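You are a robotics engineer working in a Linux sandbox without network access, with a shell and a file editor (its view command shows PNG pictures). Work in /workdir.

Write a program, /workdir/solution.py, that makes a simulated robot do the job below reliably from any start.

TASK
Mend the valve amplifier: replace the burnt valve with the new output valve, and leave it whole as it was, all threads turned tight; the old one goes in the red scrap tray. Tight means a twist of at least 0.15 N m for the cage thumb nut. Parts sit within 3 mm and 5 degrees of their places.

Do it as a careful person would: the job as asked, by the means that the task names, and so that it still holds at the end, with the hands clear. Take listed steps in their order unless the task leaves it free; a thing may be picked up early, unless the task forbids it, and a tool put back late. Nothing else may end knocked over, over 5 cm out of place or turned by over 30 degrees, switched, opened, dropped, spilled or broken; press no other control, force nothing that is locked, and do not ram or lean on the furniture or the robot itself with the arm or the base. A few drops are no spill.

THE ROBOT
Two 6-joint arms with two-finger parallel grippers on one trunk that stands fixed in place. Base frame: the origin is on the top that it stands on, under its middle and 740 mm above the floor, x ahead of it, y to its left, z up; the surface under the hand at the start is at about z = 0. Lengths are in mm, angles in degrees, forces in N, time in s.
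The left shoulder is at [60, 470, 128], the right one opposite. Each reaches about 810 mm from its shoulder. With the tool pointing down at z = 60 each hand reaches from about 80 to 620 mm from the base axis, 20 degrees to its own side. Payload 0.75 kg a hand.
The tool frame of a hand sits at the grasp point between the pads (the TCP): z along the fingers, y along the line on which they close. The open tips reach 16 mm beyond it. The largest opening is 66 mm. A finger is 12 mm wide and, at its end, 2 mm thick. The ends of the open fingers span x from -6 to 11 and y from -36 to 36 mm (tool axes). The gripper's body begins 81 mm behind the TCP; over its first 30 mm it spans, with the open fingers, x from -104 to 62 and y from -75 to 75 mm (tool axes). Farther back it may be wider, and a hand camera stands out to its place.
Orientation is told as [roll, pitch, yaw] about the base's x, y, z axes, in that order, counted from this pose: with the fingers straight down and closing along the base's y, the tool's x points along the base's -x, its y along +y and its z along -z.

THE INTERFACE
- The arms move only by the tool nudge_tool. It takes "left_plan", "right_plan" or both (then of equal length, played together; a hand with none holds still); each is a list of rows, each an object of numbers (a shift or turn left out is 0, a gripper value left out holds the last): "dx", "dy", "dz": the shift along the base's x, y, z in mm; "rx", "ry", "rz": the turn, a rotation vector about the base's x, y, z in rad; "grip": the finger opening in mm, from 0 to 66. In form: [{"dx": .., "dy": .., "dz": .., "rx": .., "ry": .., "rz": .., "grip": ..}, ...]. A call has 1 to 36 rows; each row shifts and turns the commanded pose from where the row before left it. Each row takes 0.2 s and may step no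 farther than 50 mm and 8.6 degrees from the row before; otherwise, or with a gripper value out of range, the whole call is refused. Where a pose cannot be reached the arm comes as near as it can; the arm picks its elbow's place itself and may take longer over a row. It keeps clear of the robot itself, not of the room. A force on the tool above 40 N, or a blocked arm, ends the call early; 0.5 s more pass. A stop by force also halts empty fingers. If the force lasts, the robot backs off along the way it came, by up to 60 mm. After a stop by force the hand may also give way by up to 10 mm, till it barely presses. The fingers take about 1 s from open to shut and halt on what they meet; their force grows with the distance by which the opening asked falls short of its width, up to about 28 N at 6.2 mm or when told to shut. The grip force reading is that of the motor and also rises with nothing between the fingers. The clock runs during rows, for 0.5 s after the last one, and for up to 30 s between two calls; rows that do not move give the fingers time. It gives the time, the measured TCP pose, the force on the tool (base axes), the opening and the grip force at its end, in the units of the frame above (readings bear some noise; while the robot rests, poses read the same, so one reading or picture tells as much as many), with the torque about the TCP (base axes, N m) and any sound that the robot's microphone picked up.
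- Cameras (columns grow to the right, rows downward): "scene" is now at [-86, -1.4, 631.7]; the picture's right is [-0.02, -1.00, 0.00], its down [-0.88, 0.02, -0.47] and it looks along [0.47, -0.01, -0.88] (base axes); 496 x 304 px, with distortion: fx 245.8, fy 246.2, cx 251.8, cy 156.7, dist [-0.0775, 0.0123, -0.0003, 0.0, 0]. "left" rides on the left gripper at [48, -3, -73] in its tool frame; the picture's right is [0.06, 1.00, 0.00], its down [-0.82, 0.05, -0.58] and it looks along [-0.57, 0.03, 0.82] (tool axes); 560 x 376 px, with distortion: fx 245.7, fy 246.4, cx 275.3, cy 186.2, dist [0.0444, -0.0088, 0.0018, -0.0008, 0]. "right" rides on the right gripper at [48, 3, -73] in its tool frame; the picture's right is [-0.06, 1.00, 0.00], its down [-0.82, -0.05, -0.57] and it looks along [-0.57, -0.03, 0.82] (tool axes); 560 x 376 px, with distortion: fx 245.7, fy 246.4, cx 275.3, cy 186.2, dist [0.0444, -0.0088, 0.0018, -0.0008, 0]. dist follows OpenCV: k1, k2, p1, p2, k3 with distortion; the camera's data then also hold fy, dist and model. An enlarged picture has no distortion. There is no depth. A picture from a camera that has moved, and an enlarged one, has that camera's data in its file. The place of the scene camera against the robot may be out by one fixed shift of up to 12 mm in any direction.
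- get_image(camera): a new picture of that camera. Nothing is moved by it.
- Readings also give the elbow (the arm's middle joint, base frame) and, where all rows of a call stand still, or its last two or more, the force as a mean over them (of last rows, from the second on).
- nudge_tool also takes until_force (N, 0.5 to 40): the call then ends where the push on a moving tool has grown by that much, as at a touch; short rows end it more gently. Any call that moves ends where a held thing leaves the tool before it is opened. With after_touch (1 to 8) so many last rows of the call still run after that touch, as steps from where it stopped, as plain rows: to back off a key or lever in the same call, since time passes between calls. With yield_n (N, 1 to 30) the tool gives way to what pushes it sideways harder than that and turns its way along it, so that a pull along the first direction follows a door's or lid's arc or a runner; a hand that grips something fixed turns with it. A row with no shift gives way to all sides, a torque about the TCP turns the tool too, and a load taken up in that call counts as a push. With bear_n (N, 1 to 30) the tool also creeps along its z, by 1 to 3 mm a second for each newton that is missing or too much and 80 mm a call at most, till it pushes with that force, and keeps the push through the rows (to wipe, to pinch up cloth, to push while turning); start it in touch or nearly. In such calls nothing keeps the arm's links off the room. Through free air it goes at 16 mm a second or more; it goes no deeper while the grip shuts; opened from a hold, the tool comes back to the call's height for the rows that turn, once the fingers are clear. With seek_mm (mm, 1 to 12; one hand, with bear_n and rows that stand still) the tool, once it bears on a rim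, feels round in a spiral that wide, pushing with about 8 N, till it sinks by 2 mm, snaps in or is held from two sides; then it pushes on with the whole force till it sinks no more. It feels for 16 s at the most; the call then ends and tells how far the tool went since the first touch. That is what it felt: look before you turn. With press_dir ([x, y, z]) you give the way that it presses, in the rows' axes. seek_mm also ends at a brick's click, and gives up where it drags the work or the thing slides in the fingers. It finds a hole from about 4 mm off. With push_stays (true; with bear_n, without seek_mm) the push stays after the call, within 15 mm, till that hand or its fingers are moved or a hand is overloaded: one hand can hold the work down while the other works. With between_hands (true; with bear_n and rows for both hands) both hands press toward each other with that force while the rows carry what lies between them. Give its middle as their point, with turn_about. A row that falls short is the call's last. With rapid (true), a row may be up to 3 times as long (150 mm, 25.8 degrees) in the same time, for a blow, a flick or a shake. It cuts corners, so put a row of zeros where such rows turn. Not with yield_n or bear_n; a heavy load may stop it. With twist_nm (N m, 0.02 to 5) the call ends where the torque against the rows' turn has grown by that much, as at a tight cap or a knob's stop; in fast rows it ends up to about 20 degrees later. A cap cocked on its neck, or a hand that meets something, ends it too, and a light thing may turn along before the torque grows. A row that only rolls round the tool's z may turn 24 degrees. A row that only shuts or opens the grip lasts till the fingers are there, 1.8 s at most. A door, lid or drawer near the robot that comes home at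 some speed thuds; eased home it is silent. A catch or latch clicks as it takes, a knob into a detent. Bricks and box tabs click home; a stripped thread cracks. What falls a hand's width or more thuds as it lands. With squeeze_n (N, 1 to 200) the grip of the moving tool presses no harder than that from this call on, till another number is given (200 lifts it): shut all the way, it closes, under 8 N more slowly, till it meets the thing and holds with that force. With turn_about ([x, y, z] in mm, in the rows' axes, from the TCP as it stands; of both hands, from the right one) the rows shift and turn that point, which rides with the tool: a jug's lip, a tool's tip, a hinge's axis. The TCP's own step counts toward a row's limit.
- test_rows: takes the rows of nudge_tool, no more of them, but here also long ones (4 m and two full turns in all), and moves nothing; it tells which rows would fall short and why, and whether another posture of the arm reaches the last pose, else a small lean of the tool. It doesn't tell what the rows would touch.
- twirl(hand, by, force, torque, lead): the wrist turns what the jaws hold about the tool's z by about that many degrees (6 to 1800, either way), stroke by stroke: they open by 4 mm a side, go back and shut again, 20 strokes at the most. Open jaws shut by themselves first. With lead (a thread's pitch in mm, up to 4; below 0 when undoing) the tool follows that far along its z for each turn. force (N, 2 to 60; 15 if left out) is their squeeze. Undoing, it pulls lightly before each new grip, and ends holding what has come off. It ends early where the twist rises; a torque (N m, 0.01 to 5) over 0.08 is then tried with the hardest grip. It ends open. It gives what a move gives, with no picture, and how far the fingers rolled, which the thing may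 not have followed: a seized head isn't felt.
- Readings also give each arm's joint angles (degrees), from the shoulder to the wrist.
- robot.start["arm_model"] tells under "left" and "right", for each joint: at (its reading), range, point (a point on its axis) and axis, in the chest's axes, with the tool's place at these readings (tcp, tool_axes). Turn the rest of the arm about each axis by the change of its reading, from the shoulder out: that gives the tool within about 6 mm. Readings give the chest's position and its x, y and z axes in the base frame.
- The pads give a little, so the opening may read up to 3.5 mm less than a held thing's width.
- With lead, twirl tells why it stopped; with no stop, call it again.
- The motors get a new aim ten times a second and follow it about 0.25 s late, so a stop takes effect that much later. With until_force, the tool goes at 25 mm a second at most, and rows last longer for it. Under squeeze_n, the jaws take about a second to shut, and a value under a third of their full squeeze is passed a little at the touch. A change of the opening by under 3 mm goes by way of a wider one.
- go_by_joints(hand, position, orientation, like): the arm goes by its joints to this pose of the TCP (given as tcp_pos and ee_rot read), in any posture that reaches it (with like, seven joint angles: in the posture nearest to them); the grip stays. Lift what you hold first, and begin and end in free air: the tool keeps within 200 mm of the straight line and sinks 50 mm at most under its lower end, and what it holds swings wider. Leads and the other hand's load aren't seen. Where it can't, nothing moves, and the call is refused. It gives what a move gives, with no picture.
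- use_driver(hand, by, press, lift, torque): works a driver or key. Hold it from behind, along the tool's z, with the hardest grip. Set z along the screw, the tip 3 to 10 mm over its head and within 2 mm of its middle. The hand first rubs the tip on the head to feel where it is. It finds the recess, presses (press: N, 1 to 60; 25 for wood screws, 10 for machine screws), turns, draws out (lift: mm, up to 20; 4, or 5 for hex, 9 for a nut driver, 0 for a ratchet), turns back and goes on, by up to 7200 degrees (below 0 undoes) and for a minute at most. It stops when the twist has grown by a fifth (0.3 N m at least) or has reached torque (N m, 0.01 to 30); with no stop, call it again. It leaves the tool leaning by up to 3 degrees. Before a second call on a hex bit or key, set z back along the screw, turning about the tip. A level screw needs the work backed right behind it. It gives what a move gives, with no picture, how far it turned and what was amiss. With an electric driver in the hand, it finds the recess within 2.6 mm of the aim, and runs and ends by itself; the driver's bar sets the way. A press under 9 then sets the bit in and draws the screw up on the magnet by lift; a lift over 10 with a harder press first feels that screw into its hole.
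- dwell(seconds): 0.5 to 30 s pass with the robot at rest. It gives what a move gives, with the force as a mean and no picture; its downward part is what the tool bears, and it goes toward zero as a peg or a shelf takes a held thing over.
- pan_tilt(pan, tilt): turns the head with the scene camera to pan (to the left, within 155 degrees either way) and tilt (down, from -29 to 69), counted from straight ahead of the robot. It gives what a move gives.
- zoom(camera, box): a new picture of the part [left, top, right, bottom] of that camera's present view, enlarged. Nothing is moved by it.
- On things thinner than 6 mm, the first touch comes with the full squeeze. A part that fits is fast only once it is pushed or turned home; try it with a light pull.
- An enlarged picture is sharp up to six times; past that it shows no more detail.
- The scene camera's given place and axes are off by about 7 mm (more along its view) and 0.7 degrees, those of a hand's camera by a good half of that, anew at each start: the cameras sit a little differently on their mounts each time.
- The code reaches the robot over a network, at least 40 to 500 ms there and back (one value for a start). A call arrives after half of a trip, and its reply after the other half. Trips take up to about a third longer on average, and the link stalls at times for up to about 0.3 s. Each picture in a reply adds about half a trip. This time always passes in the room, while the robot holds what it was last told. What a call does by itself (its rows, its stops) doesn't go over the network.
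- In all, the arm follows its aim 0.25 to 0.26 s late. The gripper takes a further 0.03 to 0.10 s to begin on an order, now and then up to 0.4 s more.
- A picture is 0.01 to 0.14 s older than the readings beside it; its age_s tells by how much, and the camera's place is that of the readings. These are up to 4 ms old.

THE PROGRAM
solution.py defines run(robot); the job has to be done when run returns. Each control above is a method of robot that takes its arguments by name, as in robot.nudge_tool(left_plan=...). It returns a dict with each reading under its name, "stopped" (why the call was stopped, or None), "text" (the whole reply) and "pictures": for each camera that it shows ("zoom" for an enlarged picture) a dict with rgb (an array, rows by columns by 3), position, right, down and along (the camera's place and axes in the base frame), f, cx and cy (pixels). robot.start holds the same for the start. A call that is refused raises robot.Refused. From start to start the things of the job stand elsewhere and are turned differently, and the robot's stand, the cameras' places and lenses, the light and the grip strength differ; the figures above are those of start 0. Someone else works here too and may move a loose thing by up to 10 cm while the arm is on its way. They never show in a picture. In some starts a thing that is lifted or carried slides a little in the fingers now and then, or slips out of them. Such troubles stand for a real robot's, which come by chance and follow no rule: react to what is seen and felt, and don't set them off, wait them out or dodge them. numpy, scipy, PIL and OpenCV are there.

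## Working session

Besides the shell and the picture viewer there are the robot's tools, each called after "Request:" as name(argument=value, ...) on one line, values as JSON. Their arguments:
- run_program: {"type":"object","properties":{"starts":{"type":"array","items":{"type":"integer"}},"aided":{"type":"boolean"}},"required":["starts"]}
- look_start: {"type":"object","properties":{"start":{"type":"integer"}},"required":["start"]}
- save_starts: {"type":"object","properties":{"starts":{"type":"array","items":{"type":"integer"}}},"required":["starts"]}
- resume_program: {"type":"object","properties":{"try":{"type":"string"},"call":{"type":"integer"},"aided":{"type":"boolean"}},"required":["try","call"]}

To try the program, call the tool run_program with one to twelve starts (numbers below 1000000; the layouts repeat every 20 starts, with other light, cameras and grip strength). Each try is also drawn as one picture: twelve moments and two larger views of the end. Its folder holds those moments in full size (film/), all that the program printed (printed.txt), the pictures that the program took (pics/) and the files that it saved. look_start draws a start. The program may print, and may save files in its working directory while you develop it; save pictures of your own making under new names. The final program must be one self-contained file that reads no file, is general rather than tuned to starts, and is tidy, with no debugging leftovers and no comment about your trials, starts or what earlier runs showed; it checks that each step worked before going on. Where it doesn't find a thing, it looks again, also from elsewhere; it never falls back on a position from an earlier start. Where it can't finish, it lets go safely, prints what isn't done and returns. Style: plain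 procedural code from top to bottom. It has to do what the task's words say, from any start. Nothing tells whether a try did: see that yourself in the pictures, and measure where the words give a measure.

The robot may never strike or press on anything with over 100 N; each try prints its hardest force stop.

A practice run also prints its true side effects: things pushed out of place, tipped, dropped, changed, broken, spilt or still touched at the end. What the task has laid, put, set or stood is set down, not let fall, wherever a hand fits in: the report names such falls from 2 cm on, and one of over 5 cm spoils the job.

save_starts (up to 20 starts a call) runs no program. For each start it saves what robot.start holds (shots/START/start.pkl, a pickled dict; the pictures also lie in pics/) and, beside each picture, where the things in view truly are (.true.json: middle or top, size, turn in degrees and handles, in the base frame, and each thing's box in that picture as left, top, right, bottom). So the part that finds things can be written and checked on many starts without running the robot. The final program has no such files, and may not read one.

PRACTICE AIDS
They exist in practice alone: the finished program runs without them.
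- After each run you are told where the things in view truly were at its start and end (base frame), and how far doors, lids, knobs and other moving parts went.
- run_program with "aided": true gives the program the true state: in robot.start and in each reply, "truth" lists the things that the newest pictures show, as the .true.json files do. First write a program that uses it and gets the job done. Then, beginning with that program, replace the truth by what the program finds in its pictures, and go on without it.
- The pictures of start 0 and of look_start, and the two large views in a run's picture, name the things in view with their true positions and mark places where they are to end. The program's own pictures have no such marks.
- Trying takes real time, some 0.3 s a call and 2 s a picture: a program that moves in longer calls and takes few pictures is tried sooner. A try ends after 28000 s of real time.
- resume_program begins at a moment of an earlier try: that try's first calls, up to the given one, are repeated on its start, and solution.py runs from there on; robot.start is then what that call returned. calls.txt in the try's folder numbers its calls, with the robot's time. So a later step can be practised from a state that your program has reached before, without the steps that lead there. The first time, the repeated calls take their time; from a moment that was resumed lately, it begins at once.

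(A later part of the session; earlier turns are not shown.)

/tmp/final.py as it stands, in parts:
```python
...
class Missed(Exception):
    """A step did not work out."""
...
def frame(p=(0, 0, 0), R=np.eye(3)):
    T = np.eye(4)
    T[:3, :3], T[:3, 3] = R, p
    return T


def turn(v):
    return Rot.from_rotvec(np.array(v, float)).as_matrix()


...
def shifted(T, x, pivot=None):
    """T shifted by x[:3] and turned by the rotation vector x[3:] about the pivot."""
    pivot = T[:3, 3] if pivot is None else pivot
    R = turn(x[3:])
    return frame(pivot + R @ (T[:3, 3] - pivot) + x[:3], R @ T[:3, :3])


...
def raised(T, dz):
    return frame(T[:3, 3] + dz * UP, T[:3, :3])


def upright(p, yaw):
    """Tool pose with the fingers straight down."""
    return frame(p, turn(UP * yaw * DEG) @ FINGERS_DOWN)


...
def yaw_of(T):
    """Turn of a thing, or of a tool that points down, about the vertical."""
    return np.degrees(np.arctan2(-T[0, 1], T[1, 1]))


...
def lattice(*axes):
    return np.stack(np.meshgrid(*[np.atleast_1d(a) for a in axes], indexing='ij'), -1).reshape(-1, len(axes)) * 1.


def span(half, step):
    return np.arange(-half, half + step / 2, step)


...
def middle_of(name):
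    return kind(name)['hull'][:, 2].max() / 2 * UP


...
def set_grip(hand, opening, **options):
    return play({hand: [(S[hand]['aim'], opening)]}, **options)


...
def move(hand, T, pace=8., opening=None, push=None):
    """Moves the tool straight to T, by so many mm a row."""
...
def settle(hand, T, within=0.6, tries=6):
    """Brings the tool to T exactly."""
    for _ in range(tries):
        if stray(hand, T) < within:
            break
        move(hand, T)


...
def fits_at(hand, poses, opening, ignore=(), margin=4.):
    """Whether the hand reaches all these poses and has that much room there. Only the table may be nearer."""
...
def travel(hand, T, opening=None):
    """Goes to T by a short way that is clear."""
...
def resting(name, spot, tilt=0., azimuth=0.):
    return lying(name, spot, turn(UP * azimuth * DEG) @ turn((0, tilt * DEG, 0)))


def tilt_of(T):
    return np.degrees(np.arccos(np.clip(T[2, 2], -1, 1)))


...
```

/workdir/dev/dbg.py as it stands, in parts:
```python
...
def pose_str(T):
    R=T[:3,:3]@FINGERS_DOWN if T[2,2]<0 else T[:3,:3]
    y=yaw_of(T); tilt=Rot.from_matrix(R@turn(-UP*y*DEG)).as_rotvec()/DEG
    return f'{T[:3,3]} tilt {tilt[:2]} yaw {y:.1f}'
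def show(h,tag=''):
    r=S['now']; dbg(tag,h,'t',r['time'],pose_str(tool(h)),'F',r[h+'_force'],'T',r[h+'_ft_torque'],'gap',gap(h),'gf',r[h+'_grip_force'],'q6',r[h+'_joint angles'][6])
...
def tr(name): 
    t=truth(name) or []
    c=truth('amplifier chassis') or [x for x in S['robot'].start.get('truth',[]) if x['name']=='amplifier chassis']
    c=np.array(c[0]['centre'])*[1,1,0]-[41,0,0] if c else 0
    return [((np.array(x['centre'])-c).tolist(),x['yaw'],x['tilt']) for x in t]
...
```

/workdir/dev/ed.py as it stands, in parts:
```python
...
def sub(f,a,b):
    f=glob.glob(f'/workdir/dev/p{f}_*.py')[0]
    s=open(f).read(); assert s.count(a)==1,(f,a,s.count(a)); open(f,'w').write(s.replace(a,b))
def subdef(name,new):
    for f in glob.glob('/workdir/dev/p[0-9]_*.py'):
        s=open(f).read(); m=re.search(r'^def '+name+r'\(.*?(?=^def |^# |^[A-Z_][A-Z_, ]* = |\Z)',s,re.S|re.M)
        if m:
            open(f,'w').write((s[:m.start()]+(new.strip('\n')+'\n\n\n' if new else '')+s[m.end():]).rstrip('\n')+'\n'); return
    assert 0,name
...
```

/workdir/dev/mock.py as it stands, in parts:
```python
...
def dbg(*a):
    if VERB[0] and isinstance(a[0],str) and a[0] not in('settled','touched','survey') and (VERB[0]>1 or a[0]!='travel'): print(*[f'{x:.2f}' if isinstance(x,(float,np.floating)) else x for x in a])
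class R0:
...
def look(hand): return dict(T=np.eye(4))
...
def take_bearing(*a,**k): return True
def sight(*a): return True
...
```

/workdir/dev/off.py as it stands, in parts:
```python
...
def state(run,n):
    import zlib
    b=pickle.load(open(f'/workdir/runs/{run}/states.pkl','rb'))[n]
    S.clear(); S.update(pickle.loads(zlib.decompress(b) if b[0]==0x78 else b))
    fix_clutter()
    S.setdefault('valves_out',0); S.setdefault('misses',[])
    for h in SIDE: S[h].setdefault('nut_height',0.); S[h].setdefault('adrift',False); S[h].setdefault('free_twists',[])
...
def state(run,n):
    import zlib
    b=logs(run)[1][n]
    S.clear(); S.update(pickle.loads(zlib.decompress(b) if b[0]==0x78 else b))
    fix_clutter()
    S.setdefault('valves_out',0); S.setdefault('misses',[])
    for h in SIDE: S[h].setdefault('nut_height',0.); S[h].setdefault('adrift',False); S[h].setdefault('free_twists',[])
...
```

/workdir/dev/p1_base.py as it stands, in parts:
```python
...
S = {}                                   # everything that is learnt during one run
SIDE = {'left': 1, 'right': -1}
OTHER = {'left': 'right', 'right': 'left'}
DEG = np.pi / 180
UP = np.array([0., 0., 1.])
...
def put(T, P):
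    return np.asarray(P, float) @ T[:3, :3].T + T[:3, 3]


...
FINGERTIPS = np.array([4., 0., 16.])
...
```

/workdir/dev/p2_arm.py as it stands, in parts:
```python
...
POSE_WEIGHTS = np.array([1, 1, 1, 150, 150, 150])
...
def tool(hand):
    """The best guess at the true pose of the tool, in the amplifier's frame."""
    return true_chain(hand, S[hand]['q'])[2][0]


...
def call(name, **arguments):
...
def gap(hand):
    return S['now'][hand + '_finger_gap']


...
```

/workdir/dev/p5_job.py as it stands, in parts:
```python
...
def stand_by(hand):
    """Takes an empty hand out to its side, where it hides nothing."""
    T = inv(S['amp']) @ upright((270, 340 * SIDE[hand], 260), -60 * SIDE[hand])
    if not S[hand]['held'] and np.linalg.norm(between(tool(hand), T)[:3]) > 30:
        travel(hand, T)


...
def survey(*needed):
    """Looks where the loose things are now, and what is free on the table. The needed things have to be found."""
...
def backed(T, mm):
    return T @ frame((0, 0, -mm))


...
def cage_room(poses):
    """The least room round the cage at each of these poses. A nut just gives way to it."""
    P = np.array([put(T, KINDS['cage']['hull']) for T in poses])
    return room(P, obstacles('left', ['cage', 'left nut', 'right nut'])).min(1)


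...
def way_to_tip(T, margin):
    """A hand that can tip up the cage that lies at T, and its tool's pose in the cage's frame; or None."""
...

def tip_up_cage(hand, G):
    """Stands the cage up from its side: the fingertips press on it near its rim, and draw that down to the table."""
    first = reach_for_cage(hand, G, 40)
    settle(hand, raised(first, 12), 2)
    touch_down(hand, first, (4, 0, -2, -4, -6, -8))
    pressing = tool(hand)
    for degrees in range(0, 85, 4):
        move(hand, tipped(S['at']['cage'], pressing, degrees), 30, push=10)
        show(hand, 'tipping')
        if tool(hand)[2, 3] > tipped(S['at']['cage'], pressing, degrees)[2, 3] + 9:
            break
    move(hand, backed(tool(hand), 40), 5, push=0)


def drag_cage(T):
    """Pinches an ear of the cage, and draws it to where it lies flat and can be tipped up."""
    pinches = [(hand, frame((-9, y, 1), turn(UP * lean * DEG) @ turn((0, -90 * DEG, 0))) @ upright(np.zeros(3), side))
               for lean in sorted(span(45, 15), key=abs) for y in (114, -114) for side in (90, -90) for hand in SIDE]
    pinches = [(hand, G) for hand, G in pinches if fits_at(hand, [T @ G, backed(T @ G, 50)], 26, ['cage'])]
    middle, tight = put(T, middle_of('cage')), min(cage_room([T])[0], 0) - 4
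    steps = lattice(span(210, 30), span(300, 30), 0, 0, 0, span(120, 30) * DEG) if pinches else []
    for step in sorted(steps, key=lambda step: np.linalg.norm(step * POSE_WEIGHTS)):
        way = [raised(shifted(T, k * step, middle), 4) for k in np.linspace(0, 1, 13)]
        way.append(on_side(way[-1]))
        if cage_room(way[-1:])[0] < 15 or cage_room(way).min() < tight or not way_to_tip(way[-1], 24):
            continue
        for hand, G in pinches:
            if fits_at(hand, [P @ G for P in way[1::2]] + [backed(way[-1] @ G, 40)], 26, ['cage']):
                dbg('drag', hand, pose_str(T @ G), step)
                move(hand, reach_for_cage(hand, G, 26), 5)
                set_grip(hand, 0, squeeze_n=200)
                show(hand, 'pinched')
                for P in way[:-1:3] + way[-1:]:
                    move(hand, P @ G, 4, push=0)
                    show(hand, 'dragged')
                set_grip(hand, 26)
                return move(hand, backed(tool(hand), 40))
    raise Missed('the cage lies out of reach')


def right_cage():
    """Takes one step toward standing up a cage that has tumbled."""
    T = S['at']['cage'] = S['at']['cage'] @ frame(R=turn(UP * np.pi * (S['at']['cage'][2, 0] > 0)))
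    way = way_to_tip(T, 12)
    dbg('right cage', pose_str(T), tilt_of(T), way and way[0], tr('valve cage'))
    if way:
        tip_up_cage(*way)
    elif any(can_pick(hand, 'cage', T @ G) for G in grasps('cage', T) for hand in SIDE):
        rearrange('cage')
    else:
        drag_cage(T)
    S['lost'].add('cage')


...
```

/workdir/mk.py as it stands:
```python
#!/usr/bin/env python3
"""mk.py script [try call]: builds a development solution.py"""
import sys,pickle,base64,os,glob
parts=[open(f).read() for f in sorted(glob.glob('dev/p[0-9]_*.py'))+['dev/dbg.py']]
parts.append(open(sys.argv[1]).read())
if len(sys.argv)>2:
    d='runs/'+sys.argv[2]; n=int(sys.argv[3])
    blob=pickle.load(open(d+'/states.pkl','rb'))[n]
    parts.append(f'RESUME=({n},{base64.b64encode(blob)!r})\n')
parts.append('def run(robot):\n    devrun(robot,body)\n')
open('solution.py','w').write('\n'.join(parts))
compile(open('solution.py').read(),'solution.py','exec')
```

```bash
cd /workdir; d=$(ls -d runs/* | tail -1); echo $d; grep "tool\|tipping\|touched\|TROUBLE\|MISSED\|STOPPED" $d/dbg.txt | cut -c1-170
```

```text
runs/053_start409
[146] tool [159.1  307.41  70.91] tilt [-0.82 -5.07] yaw -12.4 4 18 105
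[151] touched left -4 [-0.18  0.42 -1.    0.   -0.02  0.11] [-1.4, 3.1, 16.7]
[154] tipping drawn -0.07 sunk -0.04 F -2.17 15.20 slope 18 [([196.0, 298.0, 27.0], -102.0, 90)]
[157] tipping drawn 0.58 sunk -0.28 F -7.12 13.90 slope 10 [([195.0, 298.0, 28.0], -102.0, 89)]
[160] tipping drawn 3.78 sunk -0.01 F -4.94 18.20 slope 14 [([194.0, 298.0, 31.0], -102.0, 86)]
[163] tipping drawn 8.01 sunk -0.13 F -7.73 15.30 slope 4 [([191.0, 299.0, 34.0], -102.0, 82)]
[166] tipping drawn 11.06 sunk -0.05 F -7.20 17.20 slope -1 [([189.0, 299.0, 36.0], -102.0, 78)]
[169] tipping drawn 16.40 sunk -0.36 F -5.25 19.00 slope -16 [([186.0, 300.0, 40.0], -102.0, 73)]
[172] tipping drawn 23.83 sunk 0.57 F -2.54 20.00 slope -16 [([180.0, 301.0, 45.0], -102.0, 65)]
[175] tipping drawn 36.19 sunk 4.12 F 2.38 15.90 slope 13 [([169.0, 303.0, 51.0], -102.0, 52)]
[177] tipping drawn 40.50 sunk 6.74 F 0.50 8.30 slope 16 [([165.0, 304.0, 53.0], -103.0, 45)]
[179] tipping drawn 42.43 sunk 10.34 F -0.78 2.90 slope 73 [([193.0, 298.0, 27.0], -103.0, 90)]
[181] tipping drawn 42.46 sunk 12.65 F -0.57 3.30 slope 105 [([192.0, 298.0, 27.0], -103.0, 90)]
[183] tipping drawn 41.91 sunk 14.75 F -1.43 3.20 slope 105 [([192.0, 298.0, 27.0], -103.0, 90)]
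[185] tipping drawn 41.05 sunk 17.26 F -0.50 3.10 slope 105 [([192.0, 298.0, 27.0], -103.0, 90)]
[187] tipping drawn 39.87 sunk 19.67 F -0.74 2.80 slope 105 [([192.0, 298.0, 27.0], -103.0, 90)]
[189] tipping drawn 39.19 sunk 22.68 F -1.50 3.70 slope 105 [([192.0, 298.0, 27.0], -103.0, 90)]
[191] tipping drawn 39.33 sunk 25.49 F -1.10 3.10 slope 105 [([192.0, 298.0, 27.0], -103.0, 90)]
[193] tipping drawn 39.36 sunk 27.89 F -0.46 3.10 slope 105 [([192.0, 298.0, 27.0], -103.0, 90)]
[195] tipping drawn 38.38 sunk 30.50 F -0.97 2.70 slope 105 [([192.0, 298.0, 27.0], -103.0, 90)]
[197] tipping drawn 37.98 sunk 32.61 F -0.88 3.30 slope 105 [([192.0, 298.0, 27.0], -103.0, 90)]
[199] tipping drawn 36.87 sunk 34.72 F -1.04 2.90 slope 105 [([192.0, 298.0, 27.0], -103.0, 90)]
[201] tipping drawn 36.04 sunk 37.43 F -0.34 3.40 slope 105 [([192.0, 298.0, 27.0], -103.0, 90)]
[209] tipping end [145.67 310.41  26.5 ] tilt [19.34 87.23] yaw -12.3 [([192.0, 298.0, 27.0], -103.0, 90)]
[212] tool [154.79 305.04  70.28] tilt [-0.73 -5.2 ] yaw -12.3 8 20 120
[217] touched left -4 [-0.46  0.69 -1.4   0.07  0.07  0.07] [-3.1, 2.2, 21.4]
[220] tipping drawn -0.10 sunk -0.14 F -4.71 12.80 slope 13 [([193.0, 298.0, 27.0], -102.0, 90)]
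[223] tipping drawn -0.14 sunk -0.17 F -4.59 17.40 slope -3 [([193.0, 298.0, 27.0], -102.0, 90)]
[226] tipping drawn 1.68 sunk -0.21 F -6.28 19.50 slope 29 [([192.0, 298.0, 29.0], -102.0, 88)]
[229] tipping drawn 6.56 sunk -0.03 F -5.13 22.20 slope 12 [([189.0, 299.0, 33.0], -102.0, 83)]
[232] tipping drawn 10.08 sunk 0.15 F -8.23 18.00 slope -4 [([187.0, 299.0, 35.0], -102.0, 79)]
[235] tipping drawn 13.84 sunk 0.12 F -6.11 22.00 slope 4 [([185.0, 300.0, 38.0], -102.0, 76)]
[238] tipping drawn 20.71 sunk 0.63 F -3.56 22.80 slope -4 [([180.0, 301.0, 43.0], -102.0, 68)]
[241] tipping drawn 30.46 sunk 2.48 F 0.92 19.70 slope -19 [([171.0, 303.0, 49.0], -102.0, 57)]
[243] tipping drawn 38.24 sunk 6.93 F -1.50 5.90 slope 3 [([163.0, 305.0, 53.0], -103.0, 44)]
[245] tipping drawn 38.98 sunk 10.25 F 0.55 6.80 slope 120 [([163.0, 305.0, 54.0], -103.0, 39)]
[247] tipping drawn 38.30 sunk 13.56 F -0.22 2.90 slope 120 [([192.0, 299.0, 27.0], -103.0, 90)]
[249] tipping drawn 37.14 sunk 15.37 F -0.75 2.40 slope 120 [([192.0, 299.0, 27.0], -103.0, 90)]
[251] tipping drawn 36.42 sunk 17.47 F -0.58 3.50 slope 120 [([192.0, 299.0, 27.0], -103.0, 90)]
[253] tipping drawn 35.13 sunk 20.39 F 0.53 3.00 slope 120 [([192.0, 299.0, 27.0], -103.0, 90)]
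[255] tipping drawn 34.17 sunk 22.59 F -1.20 3.20 slope 120 [([192.0, 299.0, 27.0], -103.0, 90)]
[257] tipping drawn 33.22 sunk 24.60 F 0.21 2.90 slope 120 [([192.0, 299.0, 27.0], -103.0, 90)]
[259] tipping drawn 32.39 sunk 27.12 F -0.15 2.20 slope 120 [([192.0, 299.0, 27.0], -103.0, 90)]
[261] tipping drawn 32.05 sunk 29.12 F 1.72 2.20 slope 120 [([192.0, 299.0, 27.0], -103.0, 90)]
[263] tipping drawn 30.48 sunk 31.83 F 0.90 2.10 slope 120 [([192.0, 299.0, 27.0], -103.0, 90)]
[265] tipping drawn 29.80 sunk 33.94 F 1.27 2.80 slope 120 [([192.0, 299.0, 27.0], -103.0, 90)]
[267] tipping drawn 28.45 sunk 36.45 F 1.84 1.80 slope 120 [([192.0, 299.0, 27.0], -103.0, 90)]
[275] tipping end [145.39 310.95  26.59] tilt [20.09 87.11] yaw -12.8 [([192.0, 299.0, 27.0], -103.0, 90)]
```

```bash
cd /workdir; cp -r dev dev_bak12; cat /tmp/t4.py; cat dev/ed.py; grep -n "on_side\|way_to_tip\|tipped\|reach_for_cage\|cage_room\|FINGERTIPS" dev/p*.py
```

```text
exec(open('/workdir/dev/mock.py').read())
VERB[0]=0
rng=np.random.default_rng(int(sys.argv[1]))
def lyingR(c,R): return lying('cage',c,R)
ok=0;N=0
for r in ('037_start402','037_start404','037_start417','037_start409','037_start415'):
  n=lines(r,'STEP taking the cage')[0][0]
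  for k in range(6):
    state(r,n); S['robot']=R0
    for h in SIDE: stand_by(h)
    while 1:
        kind_=rng.choice(['side','side','prop','top'])
        yaw=rng.choice([rng.uniform(-25,25),rng.uniform(-90,90)])
        a={'side':(0,rng.choice([90,-90])),'prop':(rng.uniform(-14,-8),rng.choice([110,-110])),'top':(0,180)}[kind_]
        R=Rot.from_euler('ZXY',[yaw,*a],degrees=True).as_matrix(); c=np.array([rng.uniform(-120,120),rng.uniform(150,380),0]); T=lyingR(c,R)
        rm=cage_room([T])[0]
        if rm>-1 and (kind_!='prop' or rm<5 and room(put(T,KINDS['cage']['hull']),[(np.eye(4),AMP_BOXES[0],0)]).min()<5): break
    S['at']['cage']=T; t=time.time(); log=[]
    def dbg(*a):
        if a[0] in('drag','rearrange','tip'): log.append(a)
    try:
        for i in range(4):
            T=S['at']['cage']; log.clear(); S['lost'].discard('cage')
            if tilt_of(T)<10: break
            right_cage(); T=S['at']['cage']
            if not log: S['at']['cage']=T@frame((27,0,-27),turn((0,-90*DEG,0))); print('tip',end=' ')
            elif log[0][0]=='drag': S['at']['cage']=shifted(resting('cage',put(T,middle_of('cage'))*[1,1,0],90,yaw_of(T)),log[0][3],put(T,middle_of('cage'))); print('drag',log[0][1],log[0][3][[0,1,5]],end=' ')
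            else: print('lean',round(tilt_of(T)),T[:2,3].round(),end=' '); S['at']['cage']=on_side(T) if tilt_of(T)>20 else T
            for h in SIDE: stand_by(h)
        S['lost'].discard('cage'); h=take_cage(lambda hand,G: lean_of(G)<40); res='OK'; ok+=1
    except Missed as e: res=str(e)
    N+=1; print('|',r[-3:],kind_,c.round(),round(yaw),a[1],res,round(time.time()-t))
print(ok,N)
import re
def sub(f,a,b):
    f=glob.glob(f'/workdir/dev/p{f}_*.py')[0]
    s=open(f).read(); assert s.count(a)==1,(f,a,s.count(a)); open(f,'w').write(s.replace(a,b))
def subdef(name,new):
    for f in glob.glob('/workdir/dev/p[0-9]_*.py'):
        s=open(f).read(); m=re.search(r'^def '+name+r'\(.*?(?=^def |^# |^[A-Z_][A-Z_, ]* = |\Z)',s,re.S|re.M)
        if m:
            open(f,'w').write((s[:m.start()]+(new.strip('\n')+'\n\n\n' if new else '')+s[m.end():]).rstrip('\n')+'\n'); return
    assert 0,name
import glob
dev/p1_base.py:273:FINGERTIPS = np.array([4., 0., 16.])
dev/p5_job.py:188:def on_side(T):
dev/p5_job.py:196:        return cage_room([on_side(T)])[0] > 20 and way_to_tip(on_side(T), 24)
dev/p5_job.py:262:def reach_for_cage(hand, G, opening):
dev/p5_job.py:273:def cage_room(poses):
dev/p5_job.py:279:def tipped(T, P, degrees):
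dev/p5_job.py:280:    """The pose P of the tool, after its fingertips have tipped the lying cage at T over its rim by that much.
dev/p5_job.py:282:    tip, pivot = put(P, FINGERTIPS), put(T, (27, 0, 0)) * [1, 1, 0]
dev/p5_job.py:287:def way_to_tip(T, margin):
dev/p5_job.py:290:    if abs(tilt_of(T) - 90) > 10 or T[2, 3] > 38 or cage_room([standing])[0] < margin:
dev/p5_job.py:294:        G = G @ frame(-FINGERTIPS)
dev/p5_job.py:295:        last = tipped(T, T @ G, 75)
dev/p5_job.py:303:    first = reach_for_cage(hand, G, 40)
dev/p5_job.py:308:        move(hand, tipped(S['at']['cage'], pressing, degrees), 30, push=10)
dev/p5_job.py:310:        if tool(hand)[2, 3] > tipped(S['at']['cage'], pressing, degrees)[2, 3] + 9:
dev/p5_job.py:316:    """Pinches an ear of the cage, and draws it to where it lies flat and can be tipped up."""
dev/p5_job.py:320:    middle, tight = put(T, middle_of('cage')), min(cage_room([T])[0], 0) - 4
dev/p5_job.py:324:        way.append(on_side(way[-1]))
dev/p5_job.py:325:        if cage_room(way[-1:])[0] < 15 or cage_room(way).min() < tight or not way_to_tip(way[-1], 24):
dev/p5_job.py:330:                move(hand, reach_for_cage(hand, G, 26), 5)
dev/p5_job.py:344:    way = way_to_tip(T, 12)
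dev/p5_job.py:553:        T = upright(top, -90 * SIDE[hand]) @ frame(R=turn((0, -lean * DEG, 0))) @ frame(-FINGERTIPS)
```

```bash
cd /workdir; cat dev/mock.py
```

```text
# planning test with ideal arms and ideal eyes
exec(open('/workdir/dev/off.py').read())
VERB=[1]
def dbg(*a):
    if VERB[0] and isinstance(a[0],str) and a[0] not in('settled','touched','survey') and (VERB[0]>1 or a[0]!='travel'): print(*[f'{x:.2f}' if isinstance(x,(float,np.floating)) else x for x in a])
class R0:
    class Refused(Exception): pass
def near_thing(hand):
    for n,T in S['at'].items():
        if n!='tray' and min(np.linalg.norm(put(T,(kind(n)['grip']-d)*UP)-put(tool(hand),kind(n)['pad'])) for d in (0,13,26,81))<9: return n
def setgap(hand,o):
    if o is None: return
    n=S[hand]['held'] or near_thing(hand)
    S['now'][hand+'_finger_gap']=kind(n)['width'] if o==0 and n else o
def play(plans,**k):
    for h,p in plans.items():
        rows_of(h,p)
        for a,o in p: setgap(h,o)
        S['now'][h+'_ft_torque']=[0,0,.4 if S[h]['nut_height']<0.2 else .1]
def follow(hand,Q,opening=None,push=None):
    S[hand]['q']=Q[-1]; S[hand]['aim']=Q[-1]; setgap(hand,opening)
    if push and push<0:
        if S[hand]['held'] and not (S[hand]['held'].endswith('nut') and tool(hand)[2,3]>60) or not S[hand]['held']:
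            S[hand]['q']=solve(hand,raised(tool(hand),3),Q[-1])
        else: S[hand]['q']=solve(hand,raised(tool(hand),-3),Q[-1])
def call(name,**a):
    if name=='go_by_joints': S[a['hand']]['q']=np.array(a['like'])[JOINTS]*DEG
def look(hand): return dict(T=np.eye(4))
def scene_view(): return dict(T=inv(S['amp'])@frame((-86,0,630)))
def enlarged(v,*a): return v
def take_bearing(*a,**k): return True
def sight(*a): return True
def check_hold(*a): return True
def calibrate_camera(h): return True
def find_amp(): pass
def map_table(v): pass
def search(v,name,hand=None): S['lost'].discard(name); return name in S['at']
def find_stripe(v,T): return T
def touch_down(hand,T,hs): move(hand,T); return 0
def fresh():
    state('018_start7',19); S['robot']=R0
def search(v,name,hand=None):
    S['lost'].discard(name)
    if name in S['at'] and is_round(name):
        T=S['at'][name]; t=tilt_of(T); best=min(kind(name)['tilts'],key=lambda a:abs(a-t))
        if abs(best-t)>3:
            ax=np.cross(UP,T[:3,2]); ax/=np.linalg.norm(ax); m=put(T,middle_of(name))
            T=shifted(T,np.r_[0,0,0,ax*(best-t)*DEG],m); T[2,3]-=put(T,kind(name)['hull'])[:,2].min(); S['at'][name]=T
    return name in S['at']
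def check_stripe(h): pass
_src=open('/workdir/dev/p4_see.py').read()
exec(_src[_src.index('def map_table'):_src.index('def clutter_distance')].replace('def map_table','def real_map'))
def from_run(run,n=None):
    L=logs(run)[0]
    n=n or [k for k,l in lines(run,'STEP undoing')][0]
    m=[i+1 for i,(nm,a,r) in enumerate(L[:n]) if nm=='get_image' and a['camera']=='scene'][-1]
    state(run,n); S['robot']=R0
    real_map(placed(make_view(L[m-1][2]['pictures']['scene']),S['scene_fix']))
```

```bash
cd /workdir; python3 - <<'E'
import glob; exec(open('/workdir/dev/ed.py').read())
subdef('tipped','')
subdef('on_side','''
def on_side(T, degrees=0):
    """The pose of the cage at T after it has sunk flat on to the table, and been rolled up over its rim by so much."""
    return resting('cage', put(T, middle_of('cage')) * [1, 1, 0], 90 - degrees, yaw_of(T))
''')
sub(5,"return cage_room([on_side(T)])[0] > 20 and way_to_tip(on_side(T), 24)","return way_to_roll(on_side(T), 14)")
subdef('reach_for_cage','')
subdef('way_to_tip','''
def ear_pinches(T):
    """The hands and poses in the cage's frame with which an ear of the cage that lies at T can be pinched."""
    poses = [frame((-14, y, 1), turn(UP * lean * DEG) @ turn((0, -90 * DEG, 0))) @ upright(np.zeros(3), side)
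             for lean in sorted(span(45, 15), key=abs) for y in (110, -110) for side in (90, -90)]
    return ((hand, G) for G in poses for hand in SIDE if fits_at(hand, [T @ G, backed(T @ G, 50)], 26, ['cage']))


def pinch_ear(hand, G):
    stand_by(OTHER[hand])
    travel(hand, backed(S['at']['cage'] @ G, 50), 26)
    view = look(hand)
    take_bearing(hand, view)
    sight(hand, view, 'cage', 12)
    settle(hand, backed(S['at']['cage'] @ G, 25), 2)
    move(hand, S['at']['cage'] @ G, 5)
    set_grip(hand, 0, squeeze_n=200)
    show(hand, 'pinched')


def way_to_roll(T, margin):
    """A pinch by which the cage that lies flat at T can be rolled up where it is, with that much room; or None."""
    way = [on_side(T, degrees) for degrees in (50, 35, 20, 0)]
    if abs(tilt_of(T) - 90) > 10 or T[2, 3] > 38 or cage_room(way)[:-1].min() < margin:
        return None
    for hand, G in ear_pinches(T):
        last = frame(28 * outward_of(T) - 8 * UP) @ way[0] @ G
        if fits_at(hand, [last, backed(last, 40)] + [P @ G for P in way], 9, ['cage'], margin):
            return hand, G
    return None


def outward_of(T):
    """The level direction in which the cage that lies at T is open."""
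    return -on_side(T)[:3, 2]
''')
subdef('tip_up_cage','''
def roll_up_cage(hand, G):
    """Stands the cage up from its side. The hand rolls it up by an ear as far as it has room over the table; then
    the fingers open a little and press the ear down, till the cage tips on to its rim."""
    pinch_ear(hand, G)
    T = S['at']['cage']
    for degrees in range(10, 51, 10):
        move(hand, on_side(T, degrees) @ G, 4, push=0)
        show(hand, 'rolling')
    last = frame(8 * outward_of(T) - 13 * UP) @ on_side(T, 50) @ G
    move(hand, last, 3, opening=9, push=3)
    show(hand, 'rolling')
    move(hand, frame(22 * outward_of(T)) @ last, 4, push=0)
    show(hand, 'rolling')
    move(hand, backed(tool(hand), 40))
''')
subdef('drag_cage','''
def drag_cage(T):
    """Draws the cage by an ear to where it lies flat and can be rolled up."""
    pinches, middle, tight = list(ear_pinches(T)), put(T, middle_of('cage')), min(cage_room([T])[0], 0) - 4
    steps = lattice(span(210, 30), span(300, 30), 0, 0, 0, span(120, 30) * DEG) if pinches else []
    for step in sorted(steps, key=lambda step: np.linalg.norm(step * POSE_WEIGHTS)):
        way = [raised(shifted(T, k * step, middle), 4) for k in np.linspace(0, 1, 13)]
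        way.append(on_side(way[-1]))
        if cage_room(way[-1:])[0] < 15 or cage_room(way).min() < tight or not way_to_roll(way[-1], 14):
            continue
        for hand, G in pinches:
            if fits_at(hand, [P @ G for P in way[1::2]] + [backed(way[-1] @ G, 40)], 26, ['cage']):
                dbg('drag', hand, pose_str(T @ G), step)
                pinch_ear(hand, G)
                for P in way[:-1:3] + way[-1:]:
                    move(hand, P @ G, 4, push=0)
                    show(hand, 'dragged')
                set_grip(hand, 26)
                return move(hand, backed(tool(hand), 40))
    raise Missed('the cage lies out of reach')
''')
sub(5,"way = way_to_tip(T, 12)","way = way_to_roll(T, 4)")
sub(5,"        tip_up_cage(*way)","        roll_up_cage(*way)")
E
sed -i "s/S\['at'\]\['cage'\]=T@frame((27,0,-27),turn((0,-90\*DEG,0)))/S['at']['cage']=on_side(T,90)/" /tmp/t4.py; (timeout 500 python3 /tmp/t4.py 1 > /tmp/t4a.txt 2>&1 &); python3 - <<'E'
exec(open('/workdir/dev/mock.py').read())
for r,n in (('041_start409',143),('041_start413',160),('038_start400',231)):
    state(r,n); S['robot']=R0
    T = S['at']['cage'] = S['at']['cage'] @ frame(R=turn(UP * np.pi * (S['at']['cage'][2, 0] > 0)))
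    w=way_to_roll(T,4); print(r,pose_str(T),cage_room([on_side(T,d) for d in (0,20,50)]),len(list(ear_pinches(T))),w and (w[0],pose_str(T@w[1])))
    if not w:
        t=time.time()
        try: drag_cage(T)
        except Missed as e: print(e)
        print(time.time()-t)
E
cat /tmp/t4a.txt
```

```text
041_start409 [149.19 309.83  26.7 ] tilt [19.34 87.28] yaw -12.3 [13.    7.83  7.  ] 18 None
drag left [173.34 417.03  41.64] tilt [ 0.34 -0.69] yaw 77.7 [-30.     0.     0.     0.     0.    -0.52]
3.1066980361938477
041_start413 [ 53.88 284.65  28.1 ] tilt [45.85 77.08] yaw -30.7 [16.84 13.6   3.89] 23 None
drag left [110.86 378.73  42.21] tilt [-0.11 -0.3 ] yaw 59.3 [ 0. 60.  0.  0.  0.  0.]
1.9391980171203613
038_start400 [-127.73  169.6    24.45] tilt [-88.09 -13.78] yaw 98.9 [34.38 28.23 30.94] 20 ('left', '[-236.53  153.38   38.47] tilt [-1.5  14.95] yaw 8.9')
```

```bash
cd /workdir; cat > dev/h12.py <<'E'
_show=show
def show(h,tag=''):
    if tag in('rolling','pinched'):
        call('get_image',camera=h); r=S['now']; dbg(tag,put(tool(h),FINGERTIPS),'F',r[h+'_force'],gap(h),tr('valve cage'))
    else: _show(h,tag)
def body():
    for _ in range(4):
        right_cage()
        survey('cage'); dbg('rolling end',pose_str(S['at']['cage']),tr('valve cage'))
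        if tilt_of(S['at']['cage'])<35: break
E
./mk.py dev/h12.py 041_start409 143
```

```text
(no output)
```

Request:
resume_program(try="041_start409", call=143, aided=true)

```text
start 409: the program ran to its end; ended at 490 s after 49 calls; force stops 0; side effects: none; picture: runs/054_start409/film.png
truly, at the start (base frame, mm): valve cage middle [152.0, 50.0, 104.0], turned -90.0 degrees; output valve middle [152.0, 104.0, 100.0], turned -90.0 degrees; output valve middle [41.0, 115.0, 43.0], turned 72.0 degrees; rectifier valve middle [152.0, -4.0, 100.0], turned -90.0 degrees; cage thumb nut middle [152.0, 172.0, 68.0], turned -90.0 degrees; cage thumb nut middle [152.0, -72.0, 68.0], turned -90.0 degrees; burnt valve middle [152.0, 50.0, 100.0], turned -90.0 degrees; red scrap tray top [245.0, -225.0, 4.0], turned -90.0 degrees; amplifier chassis middle [193.0, 50.0, 62.0], turned -90.0 degrees; leaflet middle [430.0, 23.0, 133.0], turned -86.0 degrees; scrap tray middle [245.0, -225.0, 17.0], turned -90.0 degrees; valve holder middle [135.0, -270.0, 10.0], turned 0.0 degrees
truly, at the end (base frame, mm): valve cage middle [294.0, 355.0, 48.0], turned -147.0 degrees; output valve middle [152.0, 104.0, 100.0], turned -90.0 degrees; output valve middle [41.0, 115.0, 43.0], turned 72.0 degrees; rectifier valve middle [152.0, -4.0, 100.0], turned -90.0 degrees; cage thumb nut middle [128.0, 230.0, 10.0], turned 90.0 degrees; cage thumb nut middle [65.0, -138.0, 10.0], turned -134.0 degrees; burnt valve middle [152.0, 50.0, 100.0], turned -90.0 degrees; red scrap tray top [245.0, -225.0, 4.0], turned -90.0 degrees; scrap tray middle [245.0, -225.0, 17.0], turned -90.0 degrees; valve holder middle [135.0, -270.0, 10.0], turned 0.0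 degrees; amplifier chassis middle [193.0, 50.0, 62.0], turned -90.0 degrees; leaflet middle [430.0, 23.0, 133.0], turned -86.0 degrees
```

```bash
cd /workdir; d=$(ls -d runs/* | tail -1); echo $d; grep "drag \|right cage\|pinched\|rolling\|TROUBLE\|MISSED\|STOPPED" $d/dbg.txt | cut -c1-170; cat /tmp/t4a.txt
```

```text
runs/054_start409
[143] right cage [149.19 309.83  26.7 ] tilt [19.34 87.28] yaw -12.3 89.40 None [([196.0, 298.0, 27.0], -102.0, 90)]
[143] drag left [173.34 417.03  41.64] tilt [ 0.34 -0.69] yaw 77.7 [-30.     0.     0.     0.     0.    -0.52]
[149] pinched [172.81 410.33  27.3 ] F [-1.3, -1.1, 4.3] 1.90 [([195.0, 298.0, 27.0], -102.0, 90)]
[164] rolling end [125.73 331.89  34.35] tilt [59.61 65.49] yaw -42.7 [([165.0, 301.0, 27.0], -133.0, 90)]
[164] right cage [125.73 331.89  34.35] tilt [59.61 65.49] yaw -42.7 88.56 left [([165.0, 301.0, 27.0], -133.0, 90)]
[170] pinched [198.85 406.17  33.29] F [0.1, 0.7, 3.9] 1.60 [([165.0, 300.0, 27.0], -132.0, 90)]
[172] rolling [200.14 409.37  30.82] F [1.0, 3.3, 9.5] 1.60 [([164.0, 304.0, 39.0], -133.0, 83)]
[174] rolling [202.49 406.39  29.82] F [2.2, 3.6, 8.4] 1.70 [([165.0, 303.0, 47.0], -134.0, 71)]
[176] rolling [206.49 403.64  27.25] F [-0.1, 3.3, 13.3] 1.70 [([165.0, 303.0, 54.0], -135.0, 60)]
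[178] rolling [209.29 400.    24.73] F [0.3, 2.5, 9.5] 1.70 [([164.0, 303.0, 58.0], -136.0, 50)]
[180] rolling [212.16 396.13  20.37] F [0.9, 2.9, 9.1] 1.70 [([162.0, 303.0, 60.0], -136.0, 39)]
[182] rolling [205.21 398.53   7.59] F [1.5, 1.1, 16.0] 7.40 [([137.0, 322.0, 48.0], -139.0, 0)]
[184] rolling [190.29 409.06   8.16] F [6.0, -2.3, 2.4] 8.40 [([137.0, 322.0, 48.0], -139.0, 0)]
[192] rolling end [143.34 307.58  -0.14] tilt [ 0.26 -0.1 ] yaw -57.0 [([142.0, 305.0, 48.0], -147.0, 0)]
```

```bash
cd /workdir && ls && cat /tmp/t4a.txt | head -30; rm -rf dev_bak13; cp -r dev dev_bak13; cat final.py; wc -l dev/p*.py; cat dev/head.txt
```

```text
dev
dev_bak1
dev_bak10
dev_bak11
dev_bak12
dev_bak2
dev_bak3
dev_bak4
dev_bak5
dev_bak6
dev_bak7
dev_bak8
dev_bak9
final.py
mk.py
mont.py
pics
runs
shots
solution.py
start0
#!/usr/bin/env python3
"""Builds the final solution.py from the parts, without the development calls."""
import glob, re, sys, ast
src = '\n\n'.join(open(f).read().rstrip('\n') + '\n' for f in sorted(glob.glob('dev/p[0-9]_*.py')))
src = '\n'.join(l for l in src.split('\n') if not re.match(r'\s*(dbg|dbg_fit|dbg_map|show)\(', l))
src = open('dev/head.txt').read() + src + '\n\ndef run(robot):\n    begin(robot)\n    do_steps(STEPS)\n'
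out = sys.argv[1] if len(sys.argv) > 1 else 'solution.py'
open(out, 'w').write(src)
tree = ast.parse(src)
for n, l in enumerate(src.split('\n'), 1):
    if len(l) > 120 or l != l.rstrip(): print('long', n, len(l), l[:70])
import builtins
loads = [x.id for x in ast.walk(tree) if isinstance(x, ast.Name) and isinstance(x.ctx, ast.Load)]
top = [x.name for x in tree.body if isinstance(x, (ast.FunctionDef, ast.ClassDef))]
top += [t.id for x in tree.body if isinstance(x, ast.Assign) for t in ast.walk(x) if isinstance(t, ast.Name) and isinstance(t.ctx, ast.Store)]
top += [(a.asname or a.name) for x in tree.body if isinstance(x, (ast.Import, ast.ImportFrom)) for a in x.names]
print('unused', [n for n in top if n not in loads])
for f in tree.body:
    if isinstance(f, ast.FunctionDef):
        st = {x.id for x in ast.walk(f) if isinstance(x, ast.Name) and isinstance(x.ctx, ast.Store)} | {a.arg for a in ast.walk(f) if isinstance(a, ast.arg)}
        st |= {x.name for x in ast.walk(f) if isinstance(x, (ast.FunctionDef, ast.ExceptHandler)) and x is not f}
        ld = {x.id for x in ast.walk(f) if isinstance(x, ast.Name) and isinstance(x.ctx, ast.Load)}
        if st - ld - {'_'}: print(f.name, 'unused', st - ld - {'_'})
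        if ld - st - set(top) - set(dir(builtins)): print(f.name, 'UNDEFINED', ld - st - set(top) - set(dir(builtins)))
print(len(src.split('\n')), 'lines')
  405 dev/p1_base.py
  174 dev/p2_arm.py
  269 dev/p3_move.py
  354 dev/p4_see.py
  841 dev/p5_job.py
 2043 total
"""Mends the valve amplifier: takes off the thumb nuts and the cage, lays the burnt valve in the scrap tray, presses
the new one into its socket, and puts the cage and the nuts back, tight.

Things are found by fitting their edges to the pictures. The arms are soft and their readings are off, so each hand
takes its bearings from the amplifier with its own camera before it does anything exact. Poses are 4 x 4 matrices in
the amplifier's frame, lengths are in mm. The steps of the job are listed at the end of the file.
"""
```

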